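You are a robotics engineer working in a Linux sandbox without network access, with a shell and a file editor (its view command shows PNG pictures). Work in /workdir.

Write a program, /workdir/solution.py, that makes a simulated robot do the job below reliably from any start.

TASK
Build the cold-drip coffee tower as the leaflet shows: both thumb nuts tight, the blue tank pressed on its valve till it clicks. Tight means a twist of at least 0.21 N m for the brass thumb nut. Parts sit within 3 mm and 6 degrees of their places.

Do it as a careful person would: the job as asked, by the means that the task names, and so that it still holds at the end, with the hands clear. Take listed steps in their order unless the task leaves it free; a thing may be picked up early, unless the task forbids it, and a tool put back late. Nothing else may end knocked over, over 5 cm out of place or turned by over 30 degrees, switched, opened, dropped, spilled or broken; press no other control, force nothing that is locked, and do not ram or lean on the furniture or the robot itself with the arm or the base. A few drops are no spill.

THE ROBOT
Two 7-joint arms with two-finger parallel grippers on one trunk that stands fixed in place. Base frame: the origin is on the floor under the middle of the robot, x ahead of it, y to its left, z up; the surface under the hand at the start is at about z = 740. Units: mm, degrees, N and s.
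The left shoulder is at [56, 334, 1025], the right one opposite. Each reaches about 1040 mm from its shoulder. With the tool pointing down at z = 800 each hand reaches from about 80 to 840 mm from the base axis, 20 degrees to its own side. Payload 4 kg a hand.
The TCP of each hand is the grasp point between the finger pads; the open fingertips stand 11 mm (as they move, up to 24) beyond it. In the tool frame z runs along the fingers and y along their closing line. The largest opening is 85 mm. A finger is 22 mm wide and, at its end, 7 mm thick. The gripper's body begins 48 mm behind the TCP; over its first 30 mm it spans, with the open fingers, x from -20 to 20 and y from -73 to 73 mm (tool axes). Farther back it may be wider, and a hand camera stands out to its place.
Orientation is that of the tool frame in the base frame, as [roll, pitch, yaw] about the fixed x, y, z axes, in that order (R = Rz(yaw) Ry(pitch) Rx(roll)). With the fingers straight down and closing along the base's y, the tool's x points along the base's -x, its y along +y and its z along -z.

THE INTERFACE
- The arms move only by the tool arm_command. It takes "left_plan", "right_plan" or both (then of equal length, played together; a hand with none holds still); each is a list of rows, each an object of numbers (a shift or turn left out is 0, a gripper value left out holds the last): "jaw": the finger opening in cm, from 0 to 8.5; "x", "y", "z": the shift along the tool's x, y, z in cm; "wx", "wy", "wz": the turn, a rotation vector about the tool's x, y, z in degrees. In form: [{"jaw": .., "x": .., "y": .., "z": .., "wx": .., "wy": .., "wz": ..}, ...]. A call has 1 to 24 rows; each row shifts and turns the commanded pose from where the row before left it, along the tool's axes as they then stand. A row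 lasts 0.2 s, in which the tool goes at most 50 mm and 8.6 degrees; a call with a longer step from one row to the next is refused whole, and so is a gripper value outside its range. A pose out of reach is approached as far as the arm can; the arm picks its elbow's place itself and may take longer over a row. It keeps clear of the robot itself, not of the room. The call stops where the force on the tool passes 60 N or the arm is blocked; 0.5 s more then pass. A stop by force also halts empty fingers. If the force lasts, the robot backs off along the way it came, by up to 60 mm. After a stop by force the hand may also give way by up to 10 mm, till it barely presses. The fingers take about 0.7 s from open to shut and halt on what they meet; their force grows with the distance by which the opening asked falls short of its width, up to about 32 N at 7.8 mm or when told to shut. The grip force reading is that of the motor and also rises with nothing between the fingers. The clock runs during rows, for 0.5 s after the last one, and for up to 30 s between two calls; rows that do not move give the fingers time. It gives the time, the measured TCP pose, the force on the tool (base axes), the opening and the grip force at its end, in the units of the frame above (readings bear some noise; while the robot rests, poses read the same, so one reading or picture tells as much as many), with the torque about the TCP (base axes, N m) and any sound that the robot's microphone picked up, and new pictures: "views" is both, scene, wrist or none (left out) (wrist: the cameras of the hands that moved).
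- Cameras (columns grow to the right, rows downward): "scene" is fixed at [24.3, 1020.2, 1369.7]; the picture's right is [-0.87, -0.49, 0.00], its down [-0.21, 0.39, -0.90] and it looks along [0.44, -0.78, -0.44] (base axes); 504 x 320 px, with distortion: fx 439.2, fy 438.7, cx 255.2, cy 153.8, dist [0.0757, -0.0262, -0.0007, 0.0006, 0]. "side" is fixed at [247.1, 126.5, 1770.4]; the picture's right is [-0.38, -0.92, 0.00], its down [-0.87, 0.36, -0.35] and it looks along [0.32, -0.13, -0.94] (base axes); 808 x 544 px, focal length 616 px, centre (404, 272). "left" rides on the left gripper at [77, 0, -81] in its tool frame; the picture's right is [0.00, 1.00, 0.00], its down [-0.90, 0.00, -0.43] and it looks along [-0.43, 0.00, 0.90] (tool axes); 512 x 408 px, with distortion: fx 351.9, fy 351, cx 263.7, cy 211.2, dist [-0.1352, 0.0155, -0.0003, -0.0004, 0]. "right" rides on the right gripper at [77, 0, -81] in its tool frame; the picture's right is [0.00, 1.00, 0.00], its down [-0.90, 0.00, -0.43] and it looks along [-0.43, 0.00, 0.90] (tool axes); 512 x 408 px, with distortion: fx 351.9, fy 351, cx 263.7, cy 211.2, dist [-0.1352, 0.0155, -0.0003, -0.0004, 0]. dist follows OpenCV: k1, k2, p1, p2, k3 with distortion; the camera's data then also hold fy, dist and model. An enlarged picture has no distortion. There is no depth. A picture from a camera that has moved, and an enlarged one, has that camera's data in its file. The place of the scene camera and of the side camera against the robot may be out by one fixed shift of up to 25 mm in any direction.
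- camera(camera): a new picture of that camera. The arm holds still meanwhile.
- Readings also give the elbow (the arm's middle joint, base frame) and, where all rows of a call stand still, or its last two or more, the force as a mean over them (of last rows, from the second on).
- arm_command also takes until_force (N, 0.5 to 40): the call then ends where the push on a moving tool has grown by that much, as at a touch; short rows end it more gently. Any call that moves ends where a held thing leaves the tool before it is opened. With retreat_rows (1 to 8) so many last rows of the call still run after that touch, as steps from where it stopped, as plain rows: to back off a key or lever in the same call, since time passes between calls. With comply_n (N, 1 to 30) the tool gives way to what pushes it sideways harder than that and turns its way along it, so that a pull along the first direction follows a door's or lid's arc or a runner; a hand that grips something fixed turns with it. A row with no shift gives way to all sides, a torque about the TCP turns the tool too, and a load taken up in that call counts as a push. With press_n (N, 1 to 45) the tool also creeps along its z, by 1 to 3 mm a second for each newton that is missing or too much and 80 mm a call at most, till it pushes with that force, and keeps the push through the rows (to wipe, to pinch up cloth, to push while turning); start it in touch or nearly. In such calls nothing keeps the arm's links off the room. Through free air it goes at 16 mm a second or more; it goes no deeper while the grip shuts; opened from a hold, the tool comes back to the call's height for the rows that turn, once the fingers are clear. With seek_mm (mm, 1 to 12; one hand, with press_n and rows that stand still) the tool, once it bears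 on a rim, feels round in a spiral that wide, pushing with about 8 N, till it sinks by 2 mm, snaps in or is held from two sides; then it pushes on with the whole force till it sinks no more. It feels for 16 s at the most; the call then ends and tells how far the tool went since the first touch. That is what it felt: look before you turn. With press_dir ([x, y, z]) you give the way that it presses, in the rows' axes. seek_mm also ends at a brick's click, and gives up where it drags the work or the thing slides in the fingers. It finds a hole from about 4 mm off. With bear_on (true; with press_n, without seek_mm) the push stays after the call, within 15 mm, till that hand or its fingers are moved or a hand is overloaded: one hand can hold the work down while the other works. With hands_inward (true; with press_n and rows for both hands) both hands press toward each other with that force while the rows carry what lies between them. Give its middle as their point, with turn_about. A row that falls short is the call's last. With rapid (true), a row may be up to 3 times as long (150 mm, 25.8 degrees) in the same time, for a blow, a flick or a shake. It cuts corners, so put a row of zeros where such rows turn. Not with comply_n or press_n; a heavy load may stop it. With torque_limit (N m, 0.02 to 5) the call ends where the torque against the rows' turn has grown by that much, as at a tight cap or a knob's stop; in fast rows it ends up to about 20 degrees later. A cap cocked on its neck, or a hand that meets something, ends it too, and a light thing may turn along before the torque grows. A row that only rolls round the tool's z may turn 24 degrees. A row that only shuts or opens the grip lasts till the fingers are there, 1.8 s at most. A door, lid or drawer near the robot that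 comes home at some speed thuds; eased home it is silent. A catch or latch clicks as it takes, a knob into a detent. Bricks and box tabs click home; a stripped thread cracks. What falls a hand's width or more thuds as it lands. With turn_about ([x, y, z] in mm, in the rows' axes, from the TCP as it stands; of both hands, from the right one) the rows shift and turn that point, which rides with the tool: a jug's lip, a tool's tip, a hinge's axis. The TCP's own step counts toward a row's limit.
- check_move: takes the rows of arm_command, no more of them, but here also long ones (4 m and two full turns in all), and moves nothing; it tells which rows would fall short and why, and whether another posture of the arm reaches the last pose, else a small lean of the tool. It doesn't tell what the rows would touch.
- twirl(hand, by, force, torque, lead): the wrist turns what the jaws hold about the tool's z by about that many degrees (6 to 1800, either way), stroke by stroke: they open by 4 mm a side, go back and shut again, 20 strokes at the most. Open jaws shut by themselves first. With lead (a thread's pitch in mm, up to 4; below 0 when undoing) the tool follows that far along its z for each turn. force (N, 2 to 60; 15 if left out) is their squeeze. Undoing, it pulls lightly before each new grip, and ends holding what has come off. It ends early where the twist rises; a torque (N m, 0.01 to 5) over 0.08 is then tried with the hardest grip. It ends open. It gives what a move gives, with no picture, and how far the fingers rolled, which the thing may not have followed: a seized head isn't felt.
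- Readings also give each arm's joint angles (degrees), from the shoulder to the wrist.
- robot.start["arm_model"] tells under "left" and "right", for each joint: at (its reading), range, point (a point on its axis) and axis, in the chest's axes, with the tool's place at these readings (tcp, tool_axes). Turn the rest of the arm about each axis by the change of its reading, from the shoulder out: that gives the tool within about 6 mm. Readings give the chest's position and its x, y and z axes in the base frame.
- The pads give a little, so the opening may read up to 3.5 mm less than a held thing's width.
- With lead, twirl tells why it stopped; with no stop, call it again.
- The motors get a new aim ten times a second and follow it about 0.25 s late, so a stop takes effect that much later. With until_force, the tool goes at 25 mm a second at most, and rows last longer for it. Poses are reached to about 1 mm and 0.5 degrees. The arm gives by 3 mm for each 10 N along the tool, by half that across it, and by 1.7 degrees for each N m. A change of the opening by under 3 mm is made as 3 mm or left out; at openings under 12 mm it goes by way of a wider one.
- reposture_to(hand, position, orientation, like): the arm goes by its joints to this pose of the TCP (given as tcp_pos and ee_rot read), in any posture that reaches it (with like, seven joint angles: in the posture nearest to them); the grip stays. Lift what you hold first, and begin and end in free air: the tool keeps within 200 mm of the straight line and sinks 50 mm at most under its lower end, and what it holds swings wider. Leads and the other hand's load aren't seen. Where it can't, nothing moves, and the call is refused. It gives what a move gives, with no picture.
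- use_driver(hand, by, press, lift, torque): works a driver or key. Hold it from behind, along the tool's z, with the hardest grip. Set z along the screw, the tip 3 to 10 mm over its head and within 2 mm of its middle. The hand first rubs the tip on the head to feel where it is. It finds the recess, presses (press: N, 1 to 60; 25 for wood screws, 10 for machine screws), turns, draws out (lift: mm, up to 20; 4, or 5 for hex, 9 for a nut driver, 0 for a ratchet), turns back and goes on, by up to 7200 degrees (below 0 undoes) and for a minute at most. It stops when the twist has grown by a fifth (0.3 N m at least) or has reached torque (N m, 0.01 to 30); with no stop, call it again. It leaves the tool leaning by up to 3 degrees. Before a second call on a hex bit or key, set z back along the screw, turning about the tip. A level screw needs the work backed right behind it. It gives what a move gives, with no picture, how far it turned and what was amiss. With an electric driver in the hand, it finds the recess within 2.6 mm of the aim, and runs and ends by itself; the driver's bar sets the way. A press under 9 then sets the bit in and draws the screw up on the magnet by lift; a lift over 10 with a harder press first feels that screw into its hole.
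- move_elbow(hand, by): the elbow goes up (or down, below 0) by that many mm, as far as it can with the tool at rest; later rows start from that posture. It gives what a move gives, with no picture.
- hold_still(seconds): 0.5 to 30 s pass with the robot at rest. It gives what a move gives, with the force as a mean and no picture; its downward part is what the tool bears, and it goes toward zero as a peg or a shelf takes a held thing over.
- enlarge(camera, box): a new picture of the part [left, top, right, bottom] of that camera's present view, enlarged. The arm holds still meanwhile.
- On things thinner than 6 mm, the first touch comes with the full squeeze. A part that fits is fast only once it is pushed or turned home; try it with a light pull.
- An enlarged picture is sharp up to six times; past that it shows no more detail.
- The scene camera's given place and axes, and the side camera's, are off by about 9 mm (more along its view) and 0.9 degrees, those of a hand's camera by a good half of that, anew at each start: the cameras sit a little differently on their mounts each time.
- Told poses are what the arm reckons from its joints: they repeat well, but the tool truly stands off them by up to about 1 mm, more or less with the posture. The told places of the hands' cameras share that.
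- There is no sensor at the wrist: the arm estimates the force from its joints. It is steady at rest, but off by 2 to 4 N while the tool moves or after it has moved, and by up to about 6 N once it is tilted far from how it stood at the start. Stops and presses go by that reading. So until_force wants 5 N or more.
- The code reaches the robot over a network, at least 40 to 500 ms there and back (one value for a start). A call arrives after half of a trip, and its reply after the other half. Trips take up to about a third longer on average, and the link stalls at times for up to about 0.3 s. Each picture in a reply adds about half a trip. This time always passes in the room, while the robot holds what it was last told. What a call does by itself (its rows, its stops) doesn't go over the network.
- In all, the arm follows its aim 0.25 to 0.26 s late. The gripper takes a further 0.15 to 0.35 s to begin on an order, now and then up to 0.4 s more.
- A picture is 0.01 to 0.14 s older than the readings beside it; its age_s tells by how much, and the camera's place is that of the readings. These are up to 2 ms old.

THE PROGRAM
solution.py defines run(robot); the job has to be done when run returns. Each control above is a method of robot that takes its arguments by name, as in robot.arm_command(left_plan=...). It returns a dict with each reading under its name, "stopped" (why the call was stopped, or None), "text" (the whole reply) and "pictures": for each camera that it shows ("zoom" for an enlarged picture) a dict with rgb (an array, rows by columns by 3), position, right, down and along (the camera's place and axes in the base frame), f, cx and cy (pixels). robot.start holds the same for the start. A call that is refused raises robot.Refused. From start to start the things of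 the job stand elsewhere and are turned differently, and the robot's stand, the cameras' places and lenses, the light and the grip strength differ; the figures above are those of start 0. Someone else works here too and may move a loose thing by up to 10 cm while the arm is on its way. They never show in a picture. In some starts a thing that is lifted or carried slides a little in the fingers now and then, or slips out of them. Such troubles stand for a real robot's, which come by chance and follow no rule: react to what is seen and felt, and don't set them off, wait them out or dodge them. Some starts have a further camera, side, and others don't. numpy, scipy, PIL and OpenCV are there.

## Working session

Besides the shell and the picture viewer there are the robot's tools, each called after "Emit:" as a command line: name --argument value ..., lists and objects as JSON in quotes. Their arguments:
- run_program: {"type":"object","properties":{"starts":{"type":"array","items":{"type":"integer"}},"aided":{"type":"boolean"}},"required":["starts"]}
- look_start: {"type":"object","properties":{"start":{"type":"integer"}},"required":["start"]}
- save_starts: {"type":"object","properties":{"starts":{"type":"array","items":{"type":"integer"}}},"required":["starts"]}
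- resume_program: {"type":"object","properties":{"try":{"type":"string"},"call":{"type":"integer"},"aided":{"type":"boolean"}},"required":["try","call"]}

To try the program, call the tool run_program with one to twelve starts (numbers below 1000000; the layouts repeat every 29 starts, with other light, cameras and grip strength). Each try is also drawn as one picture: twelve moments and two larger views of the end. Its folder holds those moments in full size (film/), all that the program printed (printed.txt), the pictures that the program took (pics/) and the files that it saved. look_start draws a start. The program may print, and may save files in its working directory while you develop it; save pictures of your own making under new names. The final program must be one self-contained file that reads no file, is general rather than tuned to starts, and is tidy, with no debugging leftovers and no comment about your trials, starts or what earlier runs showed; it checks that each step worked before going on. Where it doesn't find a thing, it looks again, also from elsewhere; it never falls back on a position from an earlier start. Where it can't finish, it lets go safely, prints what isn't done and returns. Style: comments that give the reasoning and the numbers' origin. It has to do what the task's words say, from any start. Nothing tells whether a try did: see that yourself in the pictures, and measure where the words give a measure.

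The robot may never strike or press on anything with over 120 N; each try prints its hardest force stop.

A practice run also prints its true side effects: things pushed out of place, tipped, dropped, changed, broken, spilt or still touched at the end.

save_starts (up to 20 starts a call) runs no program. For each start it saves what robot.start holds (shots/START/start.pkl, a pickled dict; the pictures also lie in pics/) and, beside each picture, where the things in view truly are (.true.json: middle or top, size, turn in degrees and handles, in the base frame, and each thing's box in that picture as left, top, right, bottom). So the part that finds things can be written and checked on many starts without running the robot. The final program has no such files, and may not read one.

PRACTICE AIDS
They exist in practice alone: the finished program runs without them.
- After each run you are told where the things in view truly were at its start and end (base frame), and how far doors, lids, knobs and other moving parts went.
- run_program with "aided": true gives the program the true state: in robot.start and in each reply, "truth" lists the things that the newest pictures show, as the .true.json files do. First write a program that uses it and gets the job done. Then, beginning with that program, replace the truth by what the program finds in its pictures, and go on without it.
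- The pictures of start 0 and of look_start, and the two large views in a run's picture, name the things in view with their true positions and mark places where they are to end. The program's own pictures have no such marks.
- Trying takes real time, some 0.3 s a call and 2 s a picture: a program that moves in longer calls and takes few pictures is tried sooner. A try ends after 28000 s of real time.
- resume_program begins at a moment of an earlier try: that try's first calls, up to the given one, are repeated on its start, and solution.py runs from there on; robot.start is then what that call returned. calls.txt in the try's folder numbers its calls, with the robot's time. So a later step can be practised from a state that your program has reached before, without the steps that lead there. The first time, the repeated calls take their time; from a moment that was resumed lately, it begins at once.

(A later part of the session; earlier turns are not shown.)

```bash
cd /workdir; cat src/e_find.py; sed -n 1,300p src/f_job.py
```

```text
# ------------------------------------------------------------------ survey

LIKELY = 0.4  # the least likeness in a survey: a part that is there has 0.55 to 2
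SURE = 0.8    # the edge match in close views from which a search ends; clutter gives up to 0.6
CELL = 4.0  # the step of the search over the table
CELLS = np.stack(np.meshgrid(np.arange(240, 1100, CELL), np.arange(-760, 760, CELL), TABLE, indexing="ij"), -1)[:, :, 0]


def tint_misfit(kind, tint):
    """How far a colour is from a kind's, in units of its spread over lights and views."""
    spread = np.array([0.25, 0.06, 0.08]) + 0.2 * np.abs(kind.tint)
    return np.linalg.norm((tint - kind.tint) / spread)


def find_leaflet(views):
    """The leaflet stands at the back, facing the robot; it is found by its foot and sides."""
    points, tangents = standing("leaflet", (0, 0)).edges(np.zeros(3))
    places = grid(spaced(660, 1080, 7), spaced(-420, 420, 7), [0])
    best = -np.inf, None
    for yaw in spaced(-16, 16, 2):
        turn = spin(UP * yaw).T
        match = sum(view.edge_match(points[::2] @ turn + places[:, None], tangents[::2] @ turn, 2.5).mean(1)
                    for view in views if view.eye[0] > 650)
        best = max(best, (match.max(), standing("leaflet", places[match.argmax()], yaw)), key=lambda b: b[0])
    return best[1]


def peaks_of(score, spacing, count):
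    """The cells with the highest scores that are the highest for some cells round."""
    peaks = np.flatnonzero(score == cv2.dilate(score, np.ones((spacing, spacing))))
    return CELLS.reshape(-1, 3)[peaks[np.argsort(-score.flat[peaks])[:count]]]


def likely_places(views, name, count):
    """Where the downward views agree on circles like a kind's first two rims."""
    votes, seen = 0, 1.0
    for view in views:
        for x, radius, height, _ in KINDS[name].rims[:2]:
            if x == 0:
                pixels = view.project(CELLS + height * UP)
                match = view.circle_match(radius * view.focal / (view.eye[2] - TABLE - height))
                # The widening allows for the cameras' mounts, which may not be known yet.
                votes = votes + view.sample(cv2.dilate(match, np.ones((7, 7))) * view.clear, pixels)
                seen = seen + view.sample(view.clear, pixels)
    return peaks_of(cv2.GaussianBlur(votes / seen, (0, 0), 1), 9, count)


def examine(views, thing):
    """Fits a thing in the views that show it; returns its likeness, by edges and colour, and the thing."""
    shares = np.array([view.shows(thing.edges(view.eye)[0]) for view in views])
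    views = [views[i] for i in np.argsort(-shares)[:4] if shares[i] > 0.6]
    if views and thing.kind.oblong:
        thing = fit(views[:1], thing, SLIDE_TURN, [8, 8, 90])[0]
    twists = SLIDE_TURN if thing.kind.oblong else SLIDE
    fits = [(view, *fit([view], thing, twists, [10, 10, 2][:len(twists)])) for view in views]
    tints = [tint for tint in (view.tint(found) for view, found, _ in fits) if np.isfinite(tint).all()]
    if not tints:
        return -np.inf, thing
    match = sum(match for *_, match in fits) / (len(fits) + 0.3)
    place = np.median([found.place for _, found, _ in fits], 0)
    return match - 0.15 * tint_misfit(thing.kind, np.median(tints, 0)), replace(thing, place=place)


def find_things(views, names, known):
    """The likeliest choice of things of these names that overlap neither each other nor the known ones."""
    views = [copy(view).hide([body for thing in known for body in thing.bodies()]) for view in views]
    sightings = [examine(views, standing(name, place))
                 for name in sorted(set(names)) for place in likely_places(views, name, 8)]
    sightings = [(likeness - LIKELY, thing) for likeness, thing in sightings
                 if likeness > LIKELY and not any(thing.overlaps(other) for other in known)]
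    if not sightings:
        return []
    gains, things = zip(*sightings)
    rules = [([thing.name == name for thing in things], names.count(name)) for name in set(names)]
    rules += [([thing in pair for thing in things], 1) for pair in combinations(things, 2) if Thing.overlaps(*pair)]
    members, limits = zip(*rules)
    choice = milp(-np.array(gains), integrality=1, bounds=(0, 1), constraints=(np.array(members, float), 0, limits))
    return [thing for thing, chosen in zip(things, choice.x) if chosen > 0.5]


def find_tower(views, base):
    """The base of a tower that may have been pushed aside; its ring is hidden, so it is found by its outline."""
    def near(shift):
        guess = replace(base, place=base.place + shift)
        found, match = fit(sorted(views, key=lambda view: -view.shows(guess.footing()))[:3], guess, SLIDE_TURN, [40, 40, 20])
        return match - np.linalg.norm(found.place - base.place) / 500, found

    return max(map(near, grid([-70, 0, 70], [-70, 0, 70], [0])), key=lambda sighting: sighting[0])[1]


def odd_spots(views, known, count):
    """The strongest patches of edges that no known thing explains.

    Only edges in all directions count, which leaves out the table's own borders.
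    """
    votes, seen = 0, 0.5
    for view in views:
        view = copy(view).hide([body for thing in known for body in thing.bodies()])
        clear = cv2.erode(view.clear, np.ones((9, 9)))  # shadows and small errors of place
        edges = view.edge_field(0.6) * clear[..., None]
        strength = np.linalg.norm(edges, axis=2, keepdims=True)
        edges = cv2.GaussianBlur(np.dstack([edges, strength]) * (strength > 0.7), (0, 0), 11)
        pixels = view.project(CELLS + 18 * UP)
        weight = view.sample(clear, pixels)
        votes = votes + weight * view.sample(np.sqrt(abs(edges[..., 2] - np.hypot(edges[..., 0], edges[..., 1]))), pixels)
        seen = seen + weight
    return peaks_of(cv2.GaussianBlur(votes / seen, (0, 0), 2), 21, count)


def best_rest(views, name, place, propped):
    """Tries the ways in which a part can stand or lie near a place; returns the best and its match.

    If there is something to prop it up, any tilt and up to 30 mm of height are tried too.
    """
    kind, shifts = KINDS[name], np.eye(6)[:3]

    def refined(thing):
        turns = thing.axes.T[:2 + kind.oblong]
        twists = np.vstack([shifts, np.c_[0 * turns, turns]])
        for _ in range(2):  # its outline changes as it turns
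            thing, match = fit(views, thing, twists, [1.5] * 3 + [5] * len(turns))
        # Upside down, a part can look like an upright one sunk into its floor.
        floor = place[2] if abs(thing.axes[2, 2]) > 0.99 else TABLE
        return thing, match - 0.25 * max(0, floor - thing.bottom - 1)

    def best_of(guesses, twists, spans, count):
        fits = sorted((fit(views, guess, twists, spans) for guess in guesses), key=lambda f: -f[1])
        return [refined(thing) for thing, _ in fits[:count]]

    def best(fits):
        """The fit that explains most: a tank fits as well upside down, but leaves its inner rim unexplained."""
        return max(fits, key=lambda f: (f[1] - FOUND) * sum(len(f[0].edges(view.eye)[0]) for view in views))

    if kind.oblong:
        guesses = [standing(name, place, yaw, place[2] - TABLE + 10) for yaw in range(0, 180, 10)]
        return refined(best(best_of(guesses, shifts, [30, 30, 12], 4))[0])
    fits = []
    for tilt in (0, *kind.rests):
        azimuths = range(0, 360, 15) if tilt % 180 else [0]
        fits += best_of([lying(name, place, azimuth, tilt, place[2]) for azimuth in azimuths], SLIDE, [24, 24], 2)
    if propped and best(fits)[1] < SURE + 0.2:
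        guesses = [lying(name, place, azimuth, tilt, place[2] + 15) for tilt in range(0, 181, 20)
                   for azimuth in np.linspace(0, 360, 1 + int(17 * np.sin(np.radians(tilt))), endpoint=False)]
        # Among so many guesses one fits well by chance, so these have to fit better.
        fits += [(thing, match - 0.08) for thing, match in best_of(guesses, shifts, [24, 24, 15], 8)]
    thing = best(fits)[0]
    if abs(thing.tilt - 90) < 10:  # end for end it may differ by little
        fits.append(refined(lying(name, thing.middle, thing.yaw + 180, 180 - thing.tilt, thing.bottom)))
    return best(fits)


# --------------------------------------------------------------------- job

# The leaflet's steps: part, what it sits in or on, and its place along the base.
STEPS = (("carafe", "base", 0), ("funnel", "carafe", 0), ("dark board", "base", 0),
         ("cup", "dark board", 0), ("filter", "cup", 0), ("spreader", "cup", 0),
         ("pale board", "base", 0), ("nut", "pale board", -POST), ("nut", "pale board", POST),
         ("valve", "pale board", 0), ("tank", "valve", 0), ("lid", "tank", 0))
FOUND = 0.5      # the least edge match of a thing that is there
DOWNWARD = 25.5  # the pitch at which the camera looks straight down
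THREAD = 7.0     # a nut's way from the post's tip down onto the board
THREAD_PITCH = 1.2
STROKE = 140     # of the wrist on a nut: about as much as it turns with the elbow at rest

# Places for each hand's downward pictures, y to its own side. The second round looks
# between the first, behind whatever the fingers and posts hid.
ROUNDS = (((465, 400), (735, 400), (735, 130), (465, 130)),
          ((600, 0), (380, 265), (380, 530), (620, 530), (620, 265)))


class Job:
    def __init__(self, robot):
        readings = dict(robot.start)
        self.robot = robot
        self.arms = [Arm(robot, name, readings) for name in ("left", "right")]
        self.things = []  # all that stands on the table or in the tower
        self.tower = []   # the seated parts
        self.area = None  # half-planes round the things as first found: table for certain
        self.mishaps = []  # the arm and its pose, for each time that something went wrong

    def named(self, name):
        return next(thing for thing in self.things if thing.name == name)

    def loose(self, seat):
        """The nearest part for a seat, looked for again if none is known."""
        for again in (False, True):
            if again:
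                self.survey([seat.place])
            parts = [thing for thing in self.others(*self.tower) if thing.name == seat.name]
            if parts:
                return min(parts, key=lambda part: np.linalg.norm(part.place - seat.place))
        raise Trouble(f"the {seat.name} cannot be found")

    @property
    def base(self):
        return self.named("base")

    @property
    def calibrated(self):
        return all(arm.mount.any() for arm in self.arms)

    def others(self, *things):
        return [thing for thing in self.things if thing not in things]

    def relocate(self, thing, found):
        """Notes where a thing was found; the tower moves as one."""
        tower, turn, origin = [self.base, *self.tower], found.axes @ thing.axes.T, thing.place
        for member in tower if thing in tower else [thing]:
            member.place, member.axes = found.place + turn @ (member.place - origin), turn @ member.axes

    # ------------------------------------------------------------- moving

    def rest_pose(self, arm):
        return np.array([420, 500 * arm.side, 1090, 15 * arm.side, 0], float)

    def travel(self, arm, goal, jaw=None):
        """Goes to a pose, or to the nearest one above it that is safe to move in.

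        The way curves round the shoulder, keeps the wrist from winding up, and is no
        higher than it has to be, so that a part that slips has little to fall.
        """
        for other in self.arms:
            if other is not arm and np.linalg.norm(other.place - self.rest_pose(other)[:3]) > 60:
                self.route(other, self.rest_pose(other))
        # The joints drift in long runs of rows, away from where the planner counts on them.
        joints, _, elbow, _ = posture(arm.side, arm.pose)
        if not arm.load and (np.linalg.norm(arm.reading("elbow") - elbow) > 110
                             or abs(arm.reading("joint angles") - joints).max() > 90):
            self.route(arm, self.rest_pose(arm))
            arm.reposture(self.rest_pose(arm))
        self.route(arm, goal, jaw)
        sag = posture(arm.side, arm.pose)[2][2] - arm.reading("elbow")[2]
        if sag > 60:
            arm.call("move_elbow", hand=arm.name, by=float(sag))

    def withdraw(self, arm):
        """Goes straight up till hand and load are clear of everything."""
        pose = arm.pose[None]
        points = arm_points(arm.side, pose, [arm.opening], arm.load_points())
        rise = safe_height(points, pose, self.others(arm.load))[0] - pose[0, 2]
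        stopped = rise > 4 and arm.shift(rise * UP, speed=12 if arm.load else 25)
        if stopped:
            raise Trouble(f"the {arm.name} arm stopped on its way up: {stopped}")

    def route(self, arm, goal, jaw=None):
        self.withdraw(arm)
        start, shoulder = arm.pose, np.array([58, 335 * arm.side])
        ends = [[np.linalg.norm(pose[:2] - shoulder), arm.bearing(pose), wrap(pose[3] - arm.bearing(pose)), pose[4]]
                for pose in (start, goal)]
        radius, bearing, twist, pitch = np.linspace(*ends, 40).T
        joints = posture(arm.side, np.c_[shoulder + radius[:, None] * heading(bearing)[:, :2],
                                         np.linspace(start[2], goal[2], 40), bearing + twist, pitch])[0]
        if joints[:, 5].min() < 12 or abs(joints[:, 4]).max() > 100:
            # A wrist that goes through straight flips over, so the hand travels upright.
            upright = np.array(ends) * [1, 1, 1, 0]
            radius, bearing, twist, pitch = np.vstack([
                np.linspace(ends[0], upright[0], 10), np.linspace(*upright, 20), np.linspace(upright[1], ends[1], 10)]).T
        load = arm.load_points()
        things = self.others(arm.load)
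        for _ in range(6):
            path = np.c_[shoulder + radius[:, None] * heading(bearing)[:, :2],
                         np.full(40, goal[2]), bearing + twist, pitch]
            points = arm_points(arm.side, path, (arm.opening, jaw or arm.opening), load)
            z = safe_height(points, path, things)
            z[0], z[-1] = max(z[0], start[2]), max(z[-1], goal[2])
            z = np.minimum(np.maximum.accumulate(z), np.maximum.accumulate(z[::-1])[::-1])
            run = np.append(0, np.cumsum(np.linalg.norm(np.diff(path[:, :2], axis=0), axis=1)))
            path[:, 2] = (z - abs(run - run[:, None])).max(1)  # no steeper than 45 degrees
            excess = posture(arm.side, path)[1] - MAX_STRETCH
            if excess.max() < 1:
                break
            radius -= 1.1 * np.maximum(excess, 0)
        stopped = arm.follow([np.r_[start[:3], path[0, 3:]], *path], speed=25 if load else 40, jaw=jaw)
        if stopped:
            raise Trouble(f"the {arm.name} arm stopped on its way: {stopped}")

    # ------------------------------------------------------------- looking

    def missing(self):
        wanted = Counter(["base"] + [step[0] for step in STEPS])
        return list((wanted - Counter(thing.name for thing in self.things)).elements())

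    def survey(self, hints=()):
        """Finds all that is not yet built in, afresh; hints are places where a lost part may be."""
        before, views = self.things, []
        for stations in ROUNDS:
            for arm in self.arms:
                for x, y in stations:
                    self.travel(arm, np.array([x, y * arm.side, 1080, 0, DOWNWARD]), jaw=85)
                    views.append(arm.look())
            things = [find_leaflet(views)]
            if self.tower:
                self.relocate(self.base, find_tower(views, self.base))
            things += [self.base, *self.tower] if self.tower else find_things(views, ["base"], things)
            wanted = [step[0] for step in STEPS[len(self.tower):]]
            self.things = things + find_things(views, wanted + ["tube"], things)
            if not self.missing():
                break
        if "base" in self.missing():
            raise Trouble("the base cannot be found")
        if not self.calibrated:
            return
        # From above, a part that has moved may look the same upside down or propped up.
        strays = [part for part in self.others(*self.tower) if part.name in wanted and not any(
            old.name == part.name and not old.astray and np.linalg.norm(old.place - part.place) < 15 for old in before)]
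        unsettled = [part for part in before if part.astray and part not in self.tower]
        self.things = self.others(*strays)
        for name in sorted(self.missing(), key=wanted.index):
            places = [np.append(part.middle[:2], TABLE if part.bottom < TABLE + 35 else part.bottom)
                      for part in strays + unsettled if part.name == name]
            # Outside the known area the floor may show; the table's edge is nearest in front.
            spots = [spot for spot in odd_spots(views, self.things, 16) if self.inset(spot[None]) > (-150 if spot[0] > 450 else -60)]
            spots.sort(key=lambda spot: self.inset(spot[None]) < -60)
            places += [*spots[:2], *hints, *spots[2:4]]
            if name == wanted[0]:  # no effort is too much for the part that is due
                places += [hint + 42 * heading(a) for hint in hints[:1] if hint[2] == TABLE for a in range(0, 360, 60)]
                places += spots[4:8]
            self.search(name, places)

    def search(self, name, places):
        """Looks at one place after another till a part is found; True if it is."""
        part, match = None, 0.0
        for place in places:
            part, match = max((part, match), self.inspect(name, place), key=lambda sighting: sighting[1])
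            if match > SURE:
                break
        if match < SURE - 0.2:
            return False
        height = part.place[2] - TABLE
        if (height < 2.5) if part.kind.oblong else (part.tilt < 6):
            part = standing(name, part.place, part.yaw, height * (height > 3))
        self.things.append(part)
        return True

    def inspect(self, name, place):
        """Looks closely, from three sides, for a part in any position; returns it and its match."""
        arm, views = self.arms[int(place[1] < 0)], []
        kind = KINDS[name]
        for twist in (-110, 0, 110):
            azimuth = arm.bearing(place) + twist
            self.travel(arm, np.r_[place + (170 if kind.oblong else 105) * UP + 45 * heading(azimuth), azimuth, 0], jaw=85)
            view = arm.look(None if kind.oblong else Thing(name, place, np.eye(3)).corners(), 35)
            views.append(view.hide([body for thing in self.others(*self.tower) if thing.kind.profile
                                    for body in thing.bodies()]))
        propped = any(next(thing.gaps(place[None]))[0] < kind.radius + 30 for thing in self.things)
        return best_rest(views, name, place, propped)

    def update(self, arm, thing, span, needed=True):
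        """Corrects a thing's place from a look at it; returns its edge match."""
        view = arm.look(thing.edges(arm.to_world(arm.lens_place))[0], span + 3).hide(arm.held().bodies() if arm.load else [])
        if thing.kind.oblong or thing.fallen:
            found, match = fit([view], thing, SLIDE_TURN, [span, span, span / 2])
        else:
            found, match = fit([view], thing, SLIDE, [span, span])
        if match > FOUND:
            self.relocate(thing, found)
        elif needed:
            raise Trouble(f"the {thing.name} is not where it should be")
        return max(match, FOUND)

    def measure_posts(self, arm, azimuth):
        """Places the base by its two posts, with the hand turned as it will work there."""
        posts = [post_of(self.base, along) for along in (-POST, POST)]
        for post in posts:
            self.travel(arm, np.r_[post.place + 255 * UP - 25 * heading(azimuth), azimuth, 0], jaw=85)
            self.update(arm, post, 6)
        line = posts[1].place - posts[0].place
        if abs(np.linalg.norm(line) - 2 * POST) > 1.5:
            raise Trouble("the posts are not seen clearly")
        self.relocate(self.base, standing("base", posts[0].place + line / 2, angle_about(heading(0), line, UP)))

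    def calibrate(self, arm):
        """Finds the camera's true mount from sights of one part from all sides.

        The told mount is some millimetres out, and the parts have 0.5 mm of play.
        """
        def handiness(thing):
            return (abs(np.linalg.norm(thing.place[:2] - [58, 335 * arm.side]) - 500)
                    + max(0, 260 - np.linalg.norm(thing.place - self.base.place)))

        for attempt in range(4):
            marks = [thing for thing in self.things if thing.name in ("funnel", "spreader", "cup", "tank", "lid")]
            mark, views = sorted(marks, key=handiness)[attempt // 2], []
            for twist, height, back, aside in CALIBRATION_POSES:
                azimuth = arm.bearing(mark.place) + twist
                place = mark.place + height * UP - back * heading(azimuth) + aside * heading(azimuth + 90)
                self.travel(arm, np.append(place, [azimuth, 0]), jaw=85)
                views.append(arm.look(mark.corners(), 16))
            if solve_mount(arm, mark, views):
                return
            self.survey()
        raise Trouble(f"the {arm.name} camera could not be calibrated")

    # ------------------------------------------------------------ planning

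    def wariness(self, arm, place, azimuths):
        """A cost that keeps a hand from repeating a move that went wrong."""
        return sum(5.0 * (abs(wrap(azimuths - pose[3])) < 20) for who, pose in self.mishaps
                   if who is arm and np.linalg.norm(pose[:2] - place[:2]) < 40)

    def awkwardness(self, arm, spots):
        """A cost for places off the distance at which an arm can swing its hand farthest both ways."""
        return abs(np.linalg.norm(spots[:, :2] - [58, 335 * arm.side], axis=1) - 480) / 8

    def rate(self, thing, ignored, touched=(), askew=0.0):
        ratings = {arm: rate_grips(arm.side, thing, self.others(*ignored), touched, askew) for arm in self.arms}
        return {arm: (azimuths, costs + self.wariness(arm, thing.place, azimuths))
                for arm, (azimuths, costs) in ratings.items()}

    def rate_picks(self, part):
        """A board that no hand can take square, being too far off, is taken askew."""
        for askew in (0, 12, 22):
            ratings = self.rate(part, [part], self.under(part), askew)
            if not part.kind.oblong or any(np.isfinite(costs).any() for _, costs in ratings.values()):
                break
        return ratings

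    def under(self, part):
        return [thing for thing in self.others(part) if part.bottom > TABLE + 3 and thing.overlaps(part)]

    def inset(self, points):
        """How far sets of points stay inside the area that is known to be table."""
        return -(points[..., :2] @ self.area[:, :2].T + self.area[:, 2]).max((-1, -2))

    def free_spots(self, part, keep_off=()):
        """Places on the table with room for a part, and a score that favours near and roomy ones."""
        spots = grid(spaced(340, 800, 20), spaced(-600, 600, 20), spaced(0, 150, 30) if part.kind.oblong else [0])
        rim = standing(part.name, (0, 0)).footing()
        points = rim @ spin(spots[:, 2:] * UP).transpose(0, 2, 1) + (spots * [1, 1, 0])[:, None]
        gaps = np.minimum(60, self.inset(points) + 14)
        for thing in [*self.others(part), *keep_off]:
            inside = np.linalg.norm(spots[:, :2] - thing.place[:2], axis=1) < 50
            gaps = np.minimum(gaps, np.where(inside, 0, next(thing.gaps(points))[0].min(1)))
        score = np.linalg.norm(spots[:, :2] - part.place[:2], axis=1) / 15 - gaps
        return spots[gaps > 14], score[gaps > 14]

    def plan_relay(self, part, starts, onward=None, keep_off=()):
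        """A move to a free spot; with onward, to one from which that move can be made."""
        spots, score = self.free_spots(part, keep_off)
        for ratings, lean in ((starts, 90), onward or (starts, 90)):
            cheapest = np.full(len(spots), np.inf)
            for arm, (_, costs) in ratings.items():
                for pitch in PITCHES[np.isfinite(costs.min(1)) & (PITCHES <= lean)]:
                    poses = np.c_[spots[:, :2], np.full(len(spots), TABLE + 120), arm.bearing(spots), np.full(len(spots), pitch)]
                    cheapest = np.minimum(cheapest, strain(arm.side, poses))
            score += 20 * cheapest
        best = Move(np.inf)
        for x, y, yaw in spread_out(spots, score, 14):
            spot = standing(part.name, (x, y), yaw)
```

```bash
cd /workdir; sed -n 300,775p src/f_job.py
```

```text
            spot = standing(part.name, (x, y), yaw)
            there = self.rate(spot, [part])
            move = best_move(starts, there, spot)
            if onward:
                move.cost += best_move(there, onward[0], None, onward[1]).cost
            best = min(best, move, key=lambda m: m.cost)
        return best

    def plan_lay(self, arm, part, tilt, pitch):
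        """The best spot and azimuth for laying a fallen part down at that tilt with that pitch."""
        spots, score = self.free_spots(part)
        score += self.awkwardness(arm, spots)
        goals = [lying(part.name, spot, azimuth, tilt) for spot in spread_out(spots, score, 8) for azimuth in range(0, 360, 30)]
        costs = np.array([np.linalg.norm(goal.place - part.place) / 100 for goal in goals])
        # There has to be room for the start of the next swing too.
        for needed in [pitch] + [SWING[-2] if tilt > 0 else SWING[0]] * bool(tilt):
            poses = np.array([grip_pose(goal, goal.yaw, needed) for goal in goals]).reshape(-1, 5)
            costs += rate_poses(arm.side, poses, [part.width, open_width(part)], self.others(part))
        return min(zip(costs, goals), key=lambda option: option[0], default=(np.inf, part))

    def plan_turn(self, part):
        """The move that brings a fallen part nearest to upright.

        The closing line lies across the part, so its tilt changes as much as the hand's
        pitch. If it lies badly for that, it is first laid down in a better place.
        """
        foot, on_end = -part.axes[:, 2], part.tilt > 170
        turns = np.arange(0, 360, 15) if on_end else np.array([0, 180])
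        azimuths, pitches = grid(angle_about(heading(0), foot * [1, 1, 0], UP) + turns, SWING).T
        signs = np.sign(pitches if on_end else heading(azimuths) @ foot)
        picks = {arm: self.wariness(arm, part.middle, azimuths) + rate_poses(
            arm.side, grip_pose(part, azimuths, pitches), [part.width, open_width(part)],
            self.others(part), self.under(part)) for arm in self.arms}
        moves = [Move(np.inf)]
        for tilt in (0, *part.kind.rests):
            ends = pitches + signs * (tilt - part.tilt)
            for arm, costs in picks.items():
                costs = np.where((ends > SWING[0] - 2) & (ends < SWING[-1] + 2), costs, np.inf)
                for i in np.argsort(costs + abs(ends) / 12)[:min(3, np.isfinite(costs).sum())]:
                    cost, goal = self.plan_lay(arm, part, signs[i] * tilt, ends[i])
                    moves.append(Move(costs[i] + cost, arm, pitches[i], azimuths[i], goal.yaw, goal))
            if any(np.isfinite(move.cost) for move in moves):
                break
        return min(moves, key=lambda move: move.cost)

    def plan_shunt(self, part):
        """For a part that is too hemmed in for a proper grip: any grip round its middle, and a place in the open."""
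        things, best = self.others(part), Shunt(np.inf)
        spots, score = self.free_spots(part)
        pitches, lifts = grid(PITCHES[::2], [-6, 0, 4, 8]).T
        for arm in self.arms:
            grips = []
            for azimuth in part.yaw + np.arange(0, 360, 15):
                across = (part.corners() - part.middle) @ heading(azimuth + 90)
                width, middle = np.ptp(across), part.middle + (across.min() + across.max()) / 2 * heading(azimuth + 90)
                if width < 76:
                    poses = pad_pose(middle + lifts[:, None] * UP, azimuth, pitches, width, part.bottom + 2)
                    costs = rate_poses(arm.side, poses, [width, width + 10], things)
                    costs += self.wariness(arm, part.middle, azimuth) + lifts / 4 + width / 4
                    grips.append((costs.min(), width + 10, poses[costs.argmin()]))
            cost, opening, start = min(grips, key=lambda grip: grip[0], default=(np.inf, 0, None))
            for spot in spread_out(spots, score + self.awkwardness(arm, spots), 8) if np.isfinite(cost) else []:
                for azimuth in arm.bearing(spot) + np.array([-60, 0, 60]):
                    turn, foot = spin((azimuth - start[3]) * UP), np.append(part.middle[:2], part.bottom)
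                    end = np.r_[np.append(spot[:2], TABLE) + turn @ (start[:3] - foot), azimuth, start[4]]
                    total = cost + rate_poses(arm.side, end[None], [opening], things)[0]
                    if total < best.cost:
                        best = Shunt(total, arm, opening, start, end, standing(part.name, spot))
        return best

    def plan_rescue(self, part):
        """The next move toward having a part stand free on the table."""
        move = self.plan_turn(part) if part.fallen else self.plan_relay(part, self.rate_picks(part))
        return move if move.cost < 60 else min(move, self.plan_shunt(part), key=lambda m: m.cost)

    def plan(self, part, seat, holder):
        """The next move of a part: into its seat, or to a spot from where that is possible."""
        if part.astray and not part.is_at(seat):
            return self.plan_rescue(part)
        starts, ends = self.rate_picks(part), self.rate(seat, [part], [holder])
        move = best_move(starts, ends, seat, part.kind.lean)
        if move.cost > 12 and not part.astray:
            relay = self.plan_relay(part, starts, (ends, part.kind.lean))
            if relay.cost + 3 < move.cost:
                move = relay
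        if all(np.isinf(costs).all() for _, costs in starts.values()):
            return self.plan_shunt(part)
        return move

    # ------------------------------------------------------ pick and place

    def approach(self, part, move):
        """Brings the open fingers down round a part, after a look from above."""
        arm, turn = move.arm, move.azimuth - part.yaw
        self.travel(arm, grip_pose(part, move.azimuth, np.clip(move.pitch, 0, 44)),
                    jaw=open_width(part, skew(part, move.azimuth)))
        self.update(arm, part, 6)
        pose = grip_pose(part, part.yaw + turn, move.pitch)
        self.travel(arm, pose)
        if arm.move_to(pose, speed=10, until_force=12):
            raise Trouble(f"the hand met something on its way down to the {part.name}")

    def shut(self, arm, part):
        arm.set_jaw(0)
        if abs(arm.opening - part.width + 1) > 3.5:  # the pads give by about 1 mm
            raise Trouble(f"the fingers shut to {arm.opening} mm on the {part.name}")

    def grip(self, part, move):
        arm, turn = move.arm, move.azimuth - part.yaw
        self.approach(part, move)
        self.update(arm, part, 3, needed=not part.astray)  # the fingers may hide most of a fallen part
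        arm.settle(grip_pose(part, part.yaw + turn, move.pitch))
        self.shut(arm, part)
        swing = skew(part, arm.pose[3])
        part.axes = spin(swing * UP) @ part.axes
        # On the table its height is known, which pins its place in the hand better than
        # its size in the picture does. The difference serves for the sights in the air.
        arm.match = self.update(arm, part, 3 + abs(swing) / 2, needed=not part.astray)
        arm.take(part, part.width - 5)
        free = fit([arm.look(part.corners(), 8)], part, np.eye(6)[:3], [0.5] * 3)[0]
        arm.bias = (free.place - part.place) @ arm.axes

    def pick(self, part, move):
        self.grip(part, move)
        self.withdraw(move.arm)

    def check_hold(self, arm):
        """Measures how the load lies in the fingers; it may have slid or swung."""
        held, (x, y, z) = arm.held(), arm.axes.T
        twists = np.block([[np.array([x, z, 0 * y, y, 0 * y]), np.array([0 * y, 0 * y, y, 0 * y, z])]])
        view = arm.look(held.corners(), 10)
        found, match = fit([view], held, SLIDE, [1, 1])
        if match > 0.7 * arm.match and np.linalg.norm(found.place - held.place) < 0.7 and not held.kind.oblong:
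            return
        held.place = held.place + arm.axes @ arm.bias
        for spans in ([1, 1, 1], [6, 8, 10], [12, 18, 25]):
            found = fit([view], held, twists[:3], spans)[0]
            count = 5 if held.kind.oblong else 4
            found, match = fit([view], found, twists[:count], [0.5] * count)
            if match > 0.8 * arm.match:
                break
        if match > 0.6 * arm.match:
            arm.note_hold(replace(found, place=found.place - arm.axes @ arm.bias))
        elif not arm.load.astray:
            raise Trouble(f"the {held.name} is not seen clearly in the fingers")

    def pose_for(self, arm, goal, azimuth):
        """The pose at which the load is at the goal, tilted as the goal is."""
        place, axes = arm.hold
        pitch = np.arctan2(axes[0, 2], -axes[2, 2]) + np.arctan2(-heading(azimuth) @ goal.axes[:, 2], goal.axes[2, 2])
        pose = np.array([0, 0, 0, azimuth, wrap(np.degrees(pitch))])
        pose[3] -= skew(goal, Thing(goal.name, place, tool_axes(pose) @ axes).yaw)
        pose[:3] = goal.place - tool_axes(pose) @ place
        return pose

    def lower(self, arm, pose, lead):
        """Lowers the load till it bears; returns how far it then is above the pose."""
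        force = 7  # the least that the arm's force estimate can tell from its own friction
        for _ in range(4):
            before = arm.place[2]
            stopped = arm.shift((pose[2] - 6 - before) * UP, speed=2.5, until_force=force)
            short = arm.place[2] - pose[2]
            if short < 2 or "blocked" in str(stopped) or (before - arm.place[2] < 1 and (short > lead - 3 or force > 7)):
                break
            if short < lead - 3:  # in its guide but sticking
                force = 13
        if not arm.holding:
            raise Trouble(f"the {arm.load.name} left the fingers")
        return short

    def hover(self, arm, goal, azimuth, lead):
        """Brings the load just over its goal; returns the pose that puts it there."""
        self.travel(arm, moved(self.pose_for(arm, goal, azimuth), (lead + 8) * UP))
        self.check_hold(arm)
        pose = self.pose_for(arm, goal, azimuth)
        arm.move_to(np.r_[pose[:2], arm.place[2], pose[3:]])
        if arm.move_to(moved(pose, (lead + 8) * UP), speed=10, until_force=12):
            raise Trouble(f"the {goal.name} met something on its way down")
        arm.settle(moved(pose, (lead + 4) * UP))
        return pose

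    def let_go(self, arm):
        part, arm.load = arm.load, None
        arm.set_jaw(min(85, arm.opening + (4.5 if part.name == "filter" else 13)))  # wider would wedge in the cup
        self.withdraw(arm)

    def put_down(self, arm, pose):
        """Sets the load down by feel, with the hand in about that pose."""
        self.travel(arm, moved(pose, 25 * UP))
        arm.move_to(np.r_[pose[:2], arm.place[2], pose[3:]])
        arm.move_to(moved(pose, 25 * UP), speed=10, until_force=12)
        self.lower(arm, pose, 20)
        self.let_go(arm)

    def relay(self, part, move):
        """Carries a part to another place on the table."""
        arm, unsure = move.arm, part.astray or isinstance(move, Shunt)
        if isinstance(move, Shunt):
            self.travel(arm, move.start, jaw=move.opening)
            if arm.move_to(move.start, speed=10, until_force=10):
                raise Trouble(f"the hand met something on its way down to the {part.name}")
            arm.set_jaw(0)
            arm.take(part, 4)
            if not arm.holding:
                raise Trouble(f"the fingers missed the {part.name}")
            self.put_down(arm, move.end)
        else:
            self.pick(part, move)
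            lead = 14 * unsure  # after a swing, the pads' corners may touch first
            if not -4 < self.lower(arm, self.hover(arm, move.goal, move.end_azimuth, lead), lead) < 4 + lead:
                raise Trouble(f"the {part.name} did not meet the table")
            self.relocate(part, move.goal)
            self.let_go(arm)
        if unsure:
            self.things.remove(part)
            if not self.search(part.name, [np.append(move.goal.middle[:2], TABLE)]):
                self.survey()

    @contextmanager
    def recovering(self, part, move):
        """After trouble with a move, empties the hand and finds out how things stand."""
        try:
            yield
        except Trouble as trouble:
            print(f"Looking again: {trouble}.")
            arm = move.arm
            self.mishaps.append((arm, arm.pose))
            if arm.holding:  # where it was picked is the one place known to be free
                with suppress(Trouble):
                    self.put_down(arm, arm.origin if part.astray else self.pose_for(arm, part, arm.origin[3]))
            if arm.holding:
                raise
            hints = [np.append(arm.held().middle[:2], TABLE)] if arm.load else []
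            hints += [move.goal.place - THREAD * UP * (move.goal.name == "nut")] if move.goal and move.goal.astray else []
            self.things, arm.load = self.things if part in self.tower or part and part.astray else self.others(part), None
            arm.set_jaw(min(85, arm.opening + 6))
            self.withdraw(arm)
            self.survey(hints)

    # ------------------------------------------------------------ assembly

    def seat_on(self, name, holder, along):
        return standing(name, holder.to_world([along, 0, 0]), holder.yaw, KINDS[name].seat)

    def insert(self, move, holder, along):
        """Puts the load into its seat, judged by the depth at which it bears."""
        arm, part = move.arm, move.arm.load
        kind = part.kind
        for attempt in range(2):
            if not kind.oblong:
                # Held back a little, the load leaves the camera a view of its seat.
                pose = self.pose_for(arm, self.seat_on(part.name, holder, along), move.end_azimuth)
                self.travel(arm, moved(pose, (kind.lead + 50) * UP - 35 * heading(pose[3])))
                self.update(arm, holder, 7)
            seat = self.seat_on(part.name, holder, along)
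            pose = self.hover(arm, seat, move.end_azimuth, kind.lead)
            short = self.lower(arm, pose, kind.lead)
            if short > 3:
                arm.seek()
                short = self.lower(arm, pose, kind.lead)
            if abs(short) < 3:
                break
            self.withdraw(arm)
        else:
            raise Trouble(f"the {part.name} does not go into its seat")
        if part.name == "nut":
            self.tighten(arm, part, seat)
            return
        self.relocate(part, seat)
        self.let_go(arm)
        self.update(arm, part, 3)
        if not part.is_at(seat):
            raise Trouble(f"the {part.name} is not in its seat")
        if part.name == "tank":
            self.press_home(arm, part)
        self.tower.append(part)

    def press_home(self, arm, tank):
        """Presses the tank down by its rim till it clicks.

        That takes over 20 N, at which it would slide in a grip. Opened to 48 mm, the
        fingertips' low edges bear on two opposite points of the rim, so the push is straight.
        """
        pose = arm.pose
        x, _, z = tool_axes(pose).T
        pose[:3] = tank.to_world(UP * tank.kind.top) + 11 * (pose[4] > 2) * x - tip_length(48) * z
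        for force, depth in ((32, 26), (40, 30), (40, 34)):  # most of the depth is the arm's give
            if not arm.clicked:
                arm.move_to(np.r_[pose[:2], arm.place[2], pose[3:]], jaw=48)
                arm.settle(moved(pose, 4 * UP))
                arm.shift(-depth * UP, speed=1.5, until_force=force)
                # Leaving the rim counts as losing a held thing, which stops the first rise.
                if arm.shift((depth + 10) * UP, speed=8):
                    arm.shift(15 * UP)
        if not arm.clicked:
            raise Trouble("the tank does not click")

    def tighten(self, arm, nut, seat, depth=0.0):
        """Runs a gripped nut down its thread till the wrist feels well over the 0.21 N m asked for.

        Left to itself, twirl winds the wrist to its limit and the elbow swings far
        enough to drag the tower. So each stroke is centred on the wrist's middle.
        """
        top, bearing = moved(arm.pose, depth * UP), arm.bearing(arm.pose)
        arm.load = None  # on its thread it must not be lifted

        def stroke(by, torque):
            nonlocal depth
            start = arm.pose
            start[3] = bearing + wrap(start[3] - bearing)
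            arm.follow([start, np.r_[top[:2], top[2] - np.clip(depth, 0, THREAD), bearing + by / 2, 0]])
            reply = arm.call("twirl", hand=arm.name, by=by, force=15, torque=torque, lead=np.copysign(THREAD_PITCH, by))
            depth += np.copysign(reply["fingers rolled"], by) / 360 * THREAD_PITCH
            if arm.opening < nut.width - 5:
                raise Trouble("the nut is not between the fingers")
            return "torque asked for" in str(reply["stopped"])

        # If the fingers roll on and on, they are too weak for 0.3 N m.
        if any(stroke(STROKE, 0.3 if depth < THREAD + 2 else 0.25) for _ in range(26)) and depth > THREAD - 2:
            stroke(20, 0.4)  # a margin for the wrist's own friction, up to 0.1 N m
            nut.place, nut.axes = seat.place - THREAD * UP, seat.axes
            self.tower.append(nut)
            arm.set_jaw(open_width(nut))
            self.withdraw(arm)
            return
        for _ in range(int(THREAD / THREAD_PITCH * 360 / STROKE) + 3):
            stroke(-STROKE, 1)
        arm.set_jaw(0)
        arm.load = nut
        raise Trouble("the nut does not run down its thread")

    def install(self, name, holder_name, along):
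        count = len(self.tower)
        for _ in range(14):
            holder = self.named(holder_name)
            seat = self.seat_on(name, holder, along)
            part = self.loose(seat)
            if part.is_at(seat) and name not in ("nut", "tank"):
                self.tower.append(part)
                return
            move = self.plan(part, seat, holder)
            if not np.isfinite(move.cost):
                raise Trouble(f"no hand can bring the {name} to its place")
            with self.recovering(part, move):
                if move.goal is not seat:
                    self.relay(part, move)
                elif name == "nut" and part.is_at(seat):
                    self.grip(part, move)
                    self.tighten(move.arm, part, seat, seat.place[2] - part.place[2])
                else:
                    if part.kind.oblong:  # a board in the hand hides the posts
                        self.measure_posts(move.arm, move.end_azimuth)
                    self.pick(part, move)
                    self.insert(move, holder, along)
            if len(self.tower) > count:
                return
        raise Trouble(f"the {name} could not be put in place")

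    # ----------------------------------------------------- the base's place

    def stretches(self, base):
        """How far the nearer arm has to stretch for upright work on each post and between them."""
        spots = base.to_world([[x, 0, 260] for x in (-POST, 0, POST)])
        return np.min([posture(arm.side, np.c_[spots, np.zeros((3, 2))])[1] for arm in self.arms], 0)

    def plan_drag(self):
        """The drag that does most for the reach: its move, the post, its stages and the parts in its way."""
        def excess(base):
            return np.maximum(self.stretches(base) - MAX_STRETCH + 18, 0).sum()

        base, options = self.base, []
        for along, pull, swing in grid([-POST, POST], spaced(0, 150, 15), spaced(-42, 42, 6)):
            stages = barrow_stages(base, np.sign(along), pull, swing)
            if excess(stages[-1]) < 0.8 * excess(base) and self.inset(stages[-1].place[None]) > 0:
                swept = np.vstack([stage.footing() for stage in stages[1:]])
                gaps = {thing: next(thing.gaps(swept))[0].min() for thing in self.others(base)}
                blockers = [thing for thing, gap in gaps.items() if gap < 12]
                if not {"tube", "leaflet"} & {thing.name for thing in blockers}:
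                    cost = 5 * excess(stages[-1]) + pull + 2 * abs(swing) + 80 * len(blockers)
                    options.append((cost, along, stages, blockers))
        for _, along, stages, blockers in sorted(options, key=lambda option: option[0])[:40]:
            posts, moves = [post_of(stage, along) for stage in stages], [Move(np.inf)]
            for arm in self.arms:
                azimuths, costs = rate_grips(arm.side, posts[0], self.things)
                costs += rate_grips(arm.side, posts[-1], [*self.others(base), stages[-1]])[1]
                i, j = np.unravel_index(costs.argmin(), costs.shape)
                moves.append(Move(costs[i, j], arm, PITCHES[i], azimuths[j]))
            move = min(moves, key=lambda m: m.cost)
            if move.arm:
                return move, posts, stages, blockers
        raise Trouble("the base is too far off to build on, and cannot be drawn nearer")

    def drag_base(self, move, posts, goal):
        """Draws the base along by one post.

        Dragged flat at that height it would tip over. With 7 mm of lift, of which the
        arm's give takes about 4, the hand bears that end and the far edge trails.
        """
        arm = move.arm
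        path = [grip_pose(post, move.azimuth + wrap(post.yaw - posts[0].yaw), move.pitch) for post in posts]
        self.approach(posts[0], move)
        self.shut(arm, posts[0])
        path = np.array(path) - path[0] + arm.pose
        if arm.follow([path[0], *moved(path, 7 * UP), path[-1]], speed=4):
            raise Trouble("the base does not slide")
        self.base.place, self.base.axes = goal.place, goal.axes
        arm.set_jaw(open_width(posts[0]))
        self.withdraw(arm)
        self.survey()

    def bring_base_in_reach(self):
        """The nuts need an upright hand, which reaches less far than a leaning one."""
        for _ in range(12):
            if self.stretches(self.base).max() < MAX_STRETCH - 5:
                return
            move, posts, stages, blockers = self.plan_drag()
            part = blockers[0] if blockers else None
            if part:
                move = self.plan_rescue(part) if part.astray else self.plan_relay(part, self.rate_picks(part), keep_off=stages)
                if move.arm is None:
                    raise Trouble(f"there is no room to put the {part.name} out of the base's way")
            with self.recovering(part, move):
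                if part:
                    self.relay(part, move)
                else:
                    self.drag_base(move, posts, stages[-1])
        raise Trouble("the base could not be drawn into reach")

    # ------------------------------------------------------- the whole job

    def prepare(self):
        for arm in self.arms:
            arm.shift(max(0, 1130 - arm.place[2]) * UP)
            arm.move_to(np.r_[400, 400 * arm.side, 1130, arm.pose[3:]])
        for arm in self.arms:
            arm.reposture(self.rest_pose(arm))
        self.survey()
        if self.area is None:
            self.area = ConvexHull(np.vstack([t.footing()[:, :2] for t in self.things if t.name != "leaflet"])).equations
        if not self.calibrated:
            for arm in self.arms:
                self.calibrate(arm)
            self.survey()  # now to about 2 mm

    def clear_hands(self):
        """Sets down what a hand still holds, straight below it, and takes both hands away."""
        for arm in self.arms:
            with suppress(Trouble):
                if arm.holding:
                    arm.shift((TABLE - 6 - arm.held().bottom) * UP, speed=4, until_force=8)
                    self.let_go(arm)
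            arm.load = None
            with suppress(Trouble):
                self.route(arm, self.rest_pose(arm))

    def build(self):
        """Starts afresh from the step it had reached, a few times, if it cannot go on."""
        for _ in range(4):
            try:
                self.prepare()
                if not self.tower:
                    self.bring_base_in_reach()
                for step in STEPS[len(self.tower):]:
                    self.install(*step)
                return
            except Trouble as trouble:
                print(f"Starting afresh: {trouble}.")
            finally:
                self.clear_hands()


def run(robot):
    job = Job(robot)
    job.build()
    left = [step[0] for step in STEPS[len(job.tower):]]
    print(f"Not done: {', '.join(left)}." if left else "The tower stands, with both nuts tight and the tank clicked home.")
```

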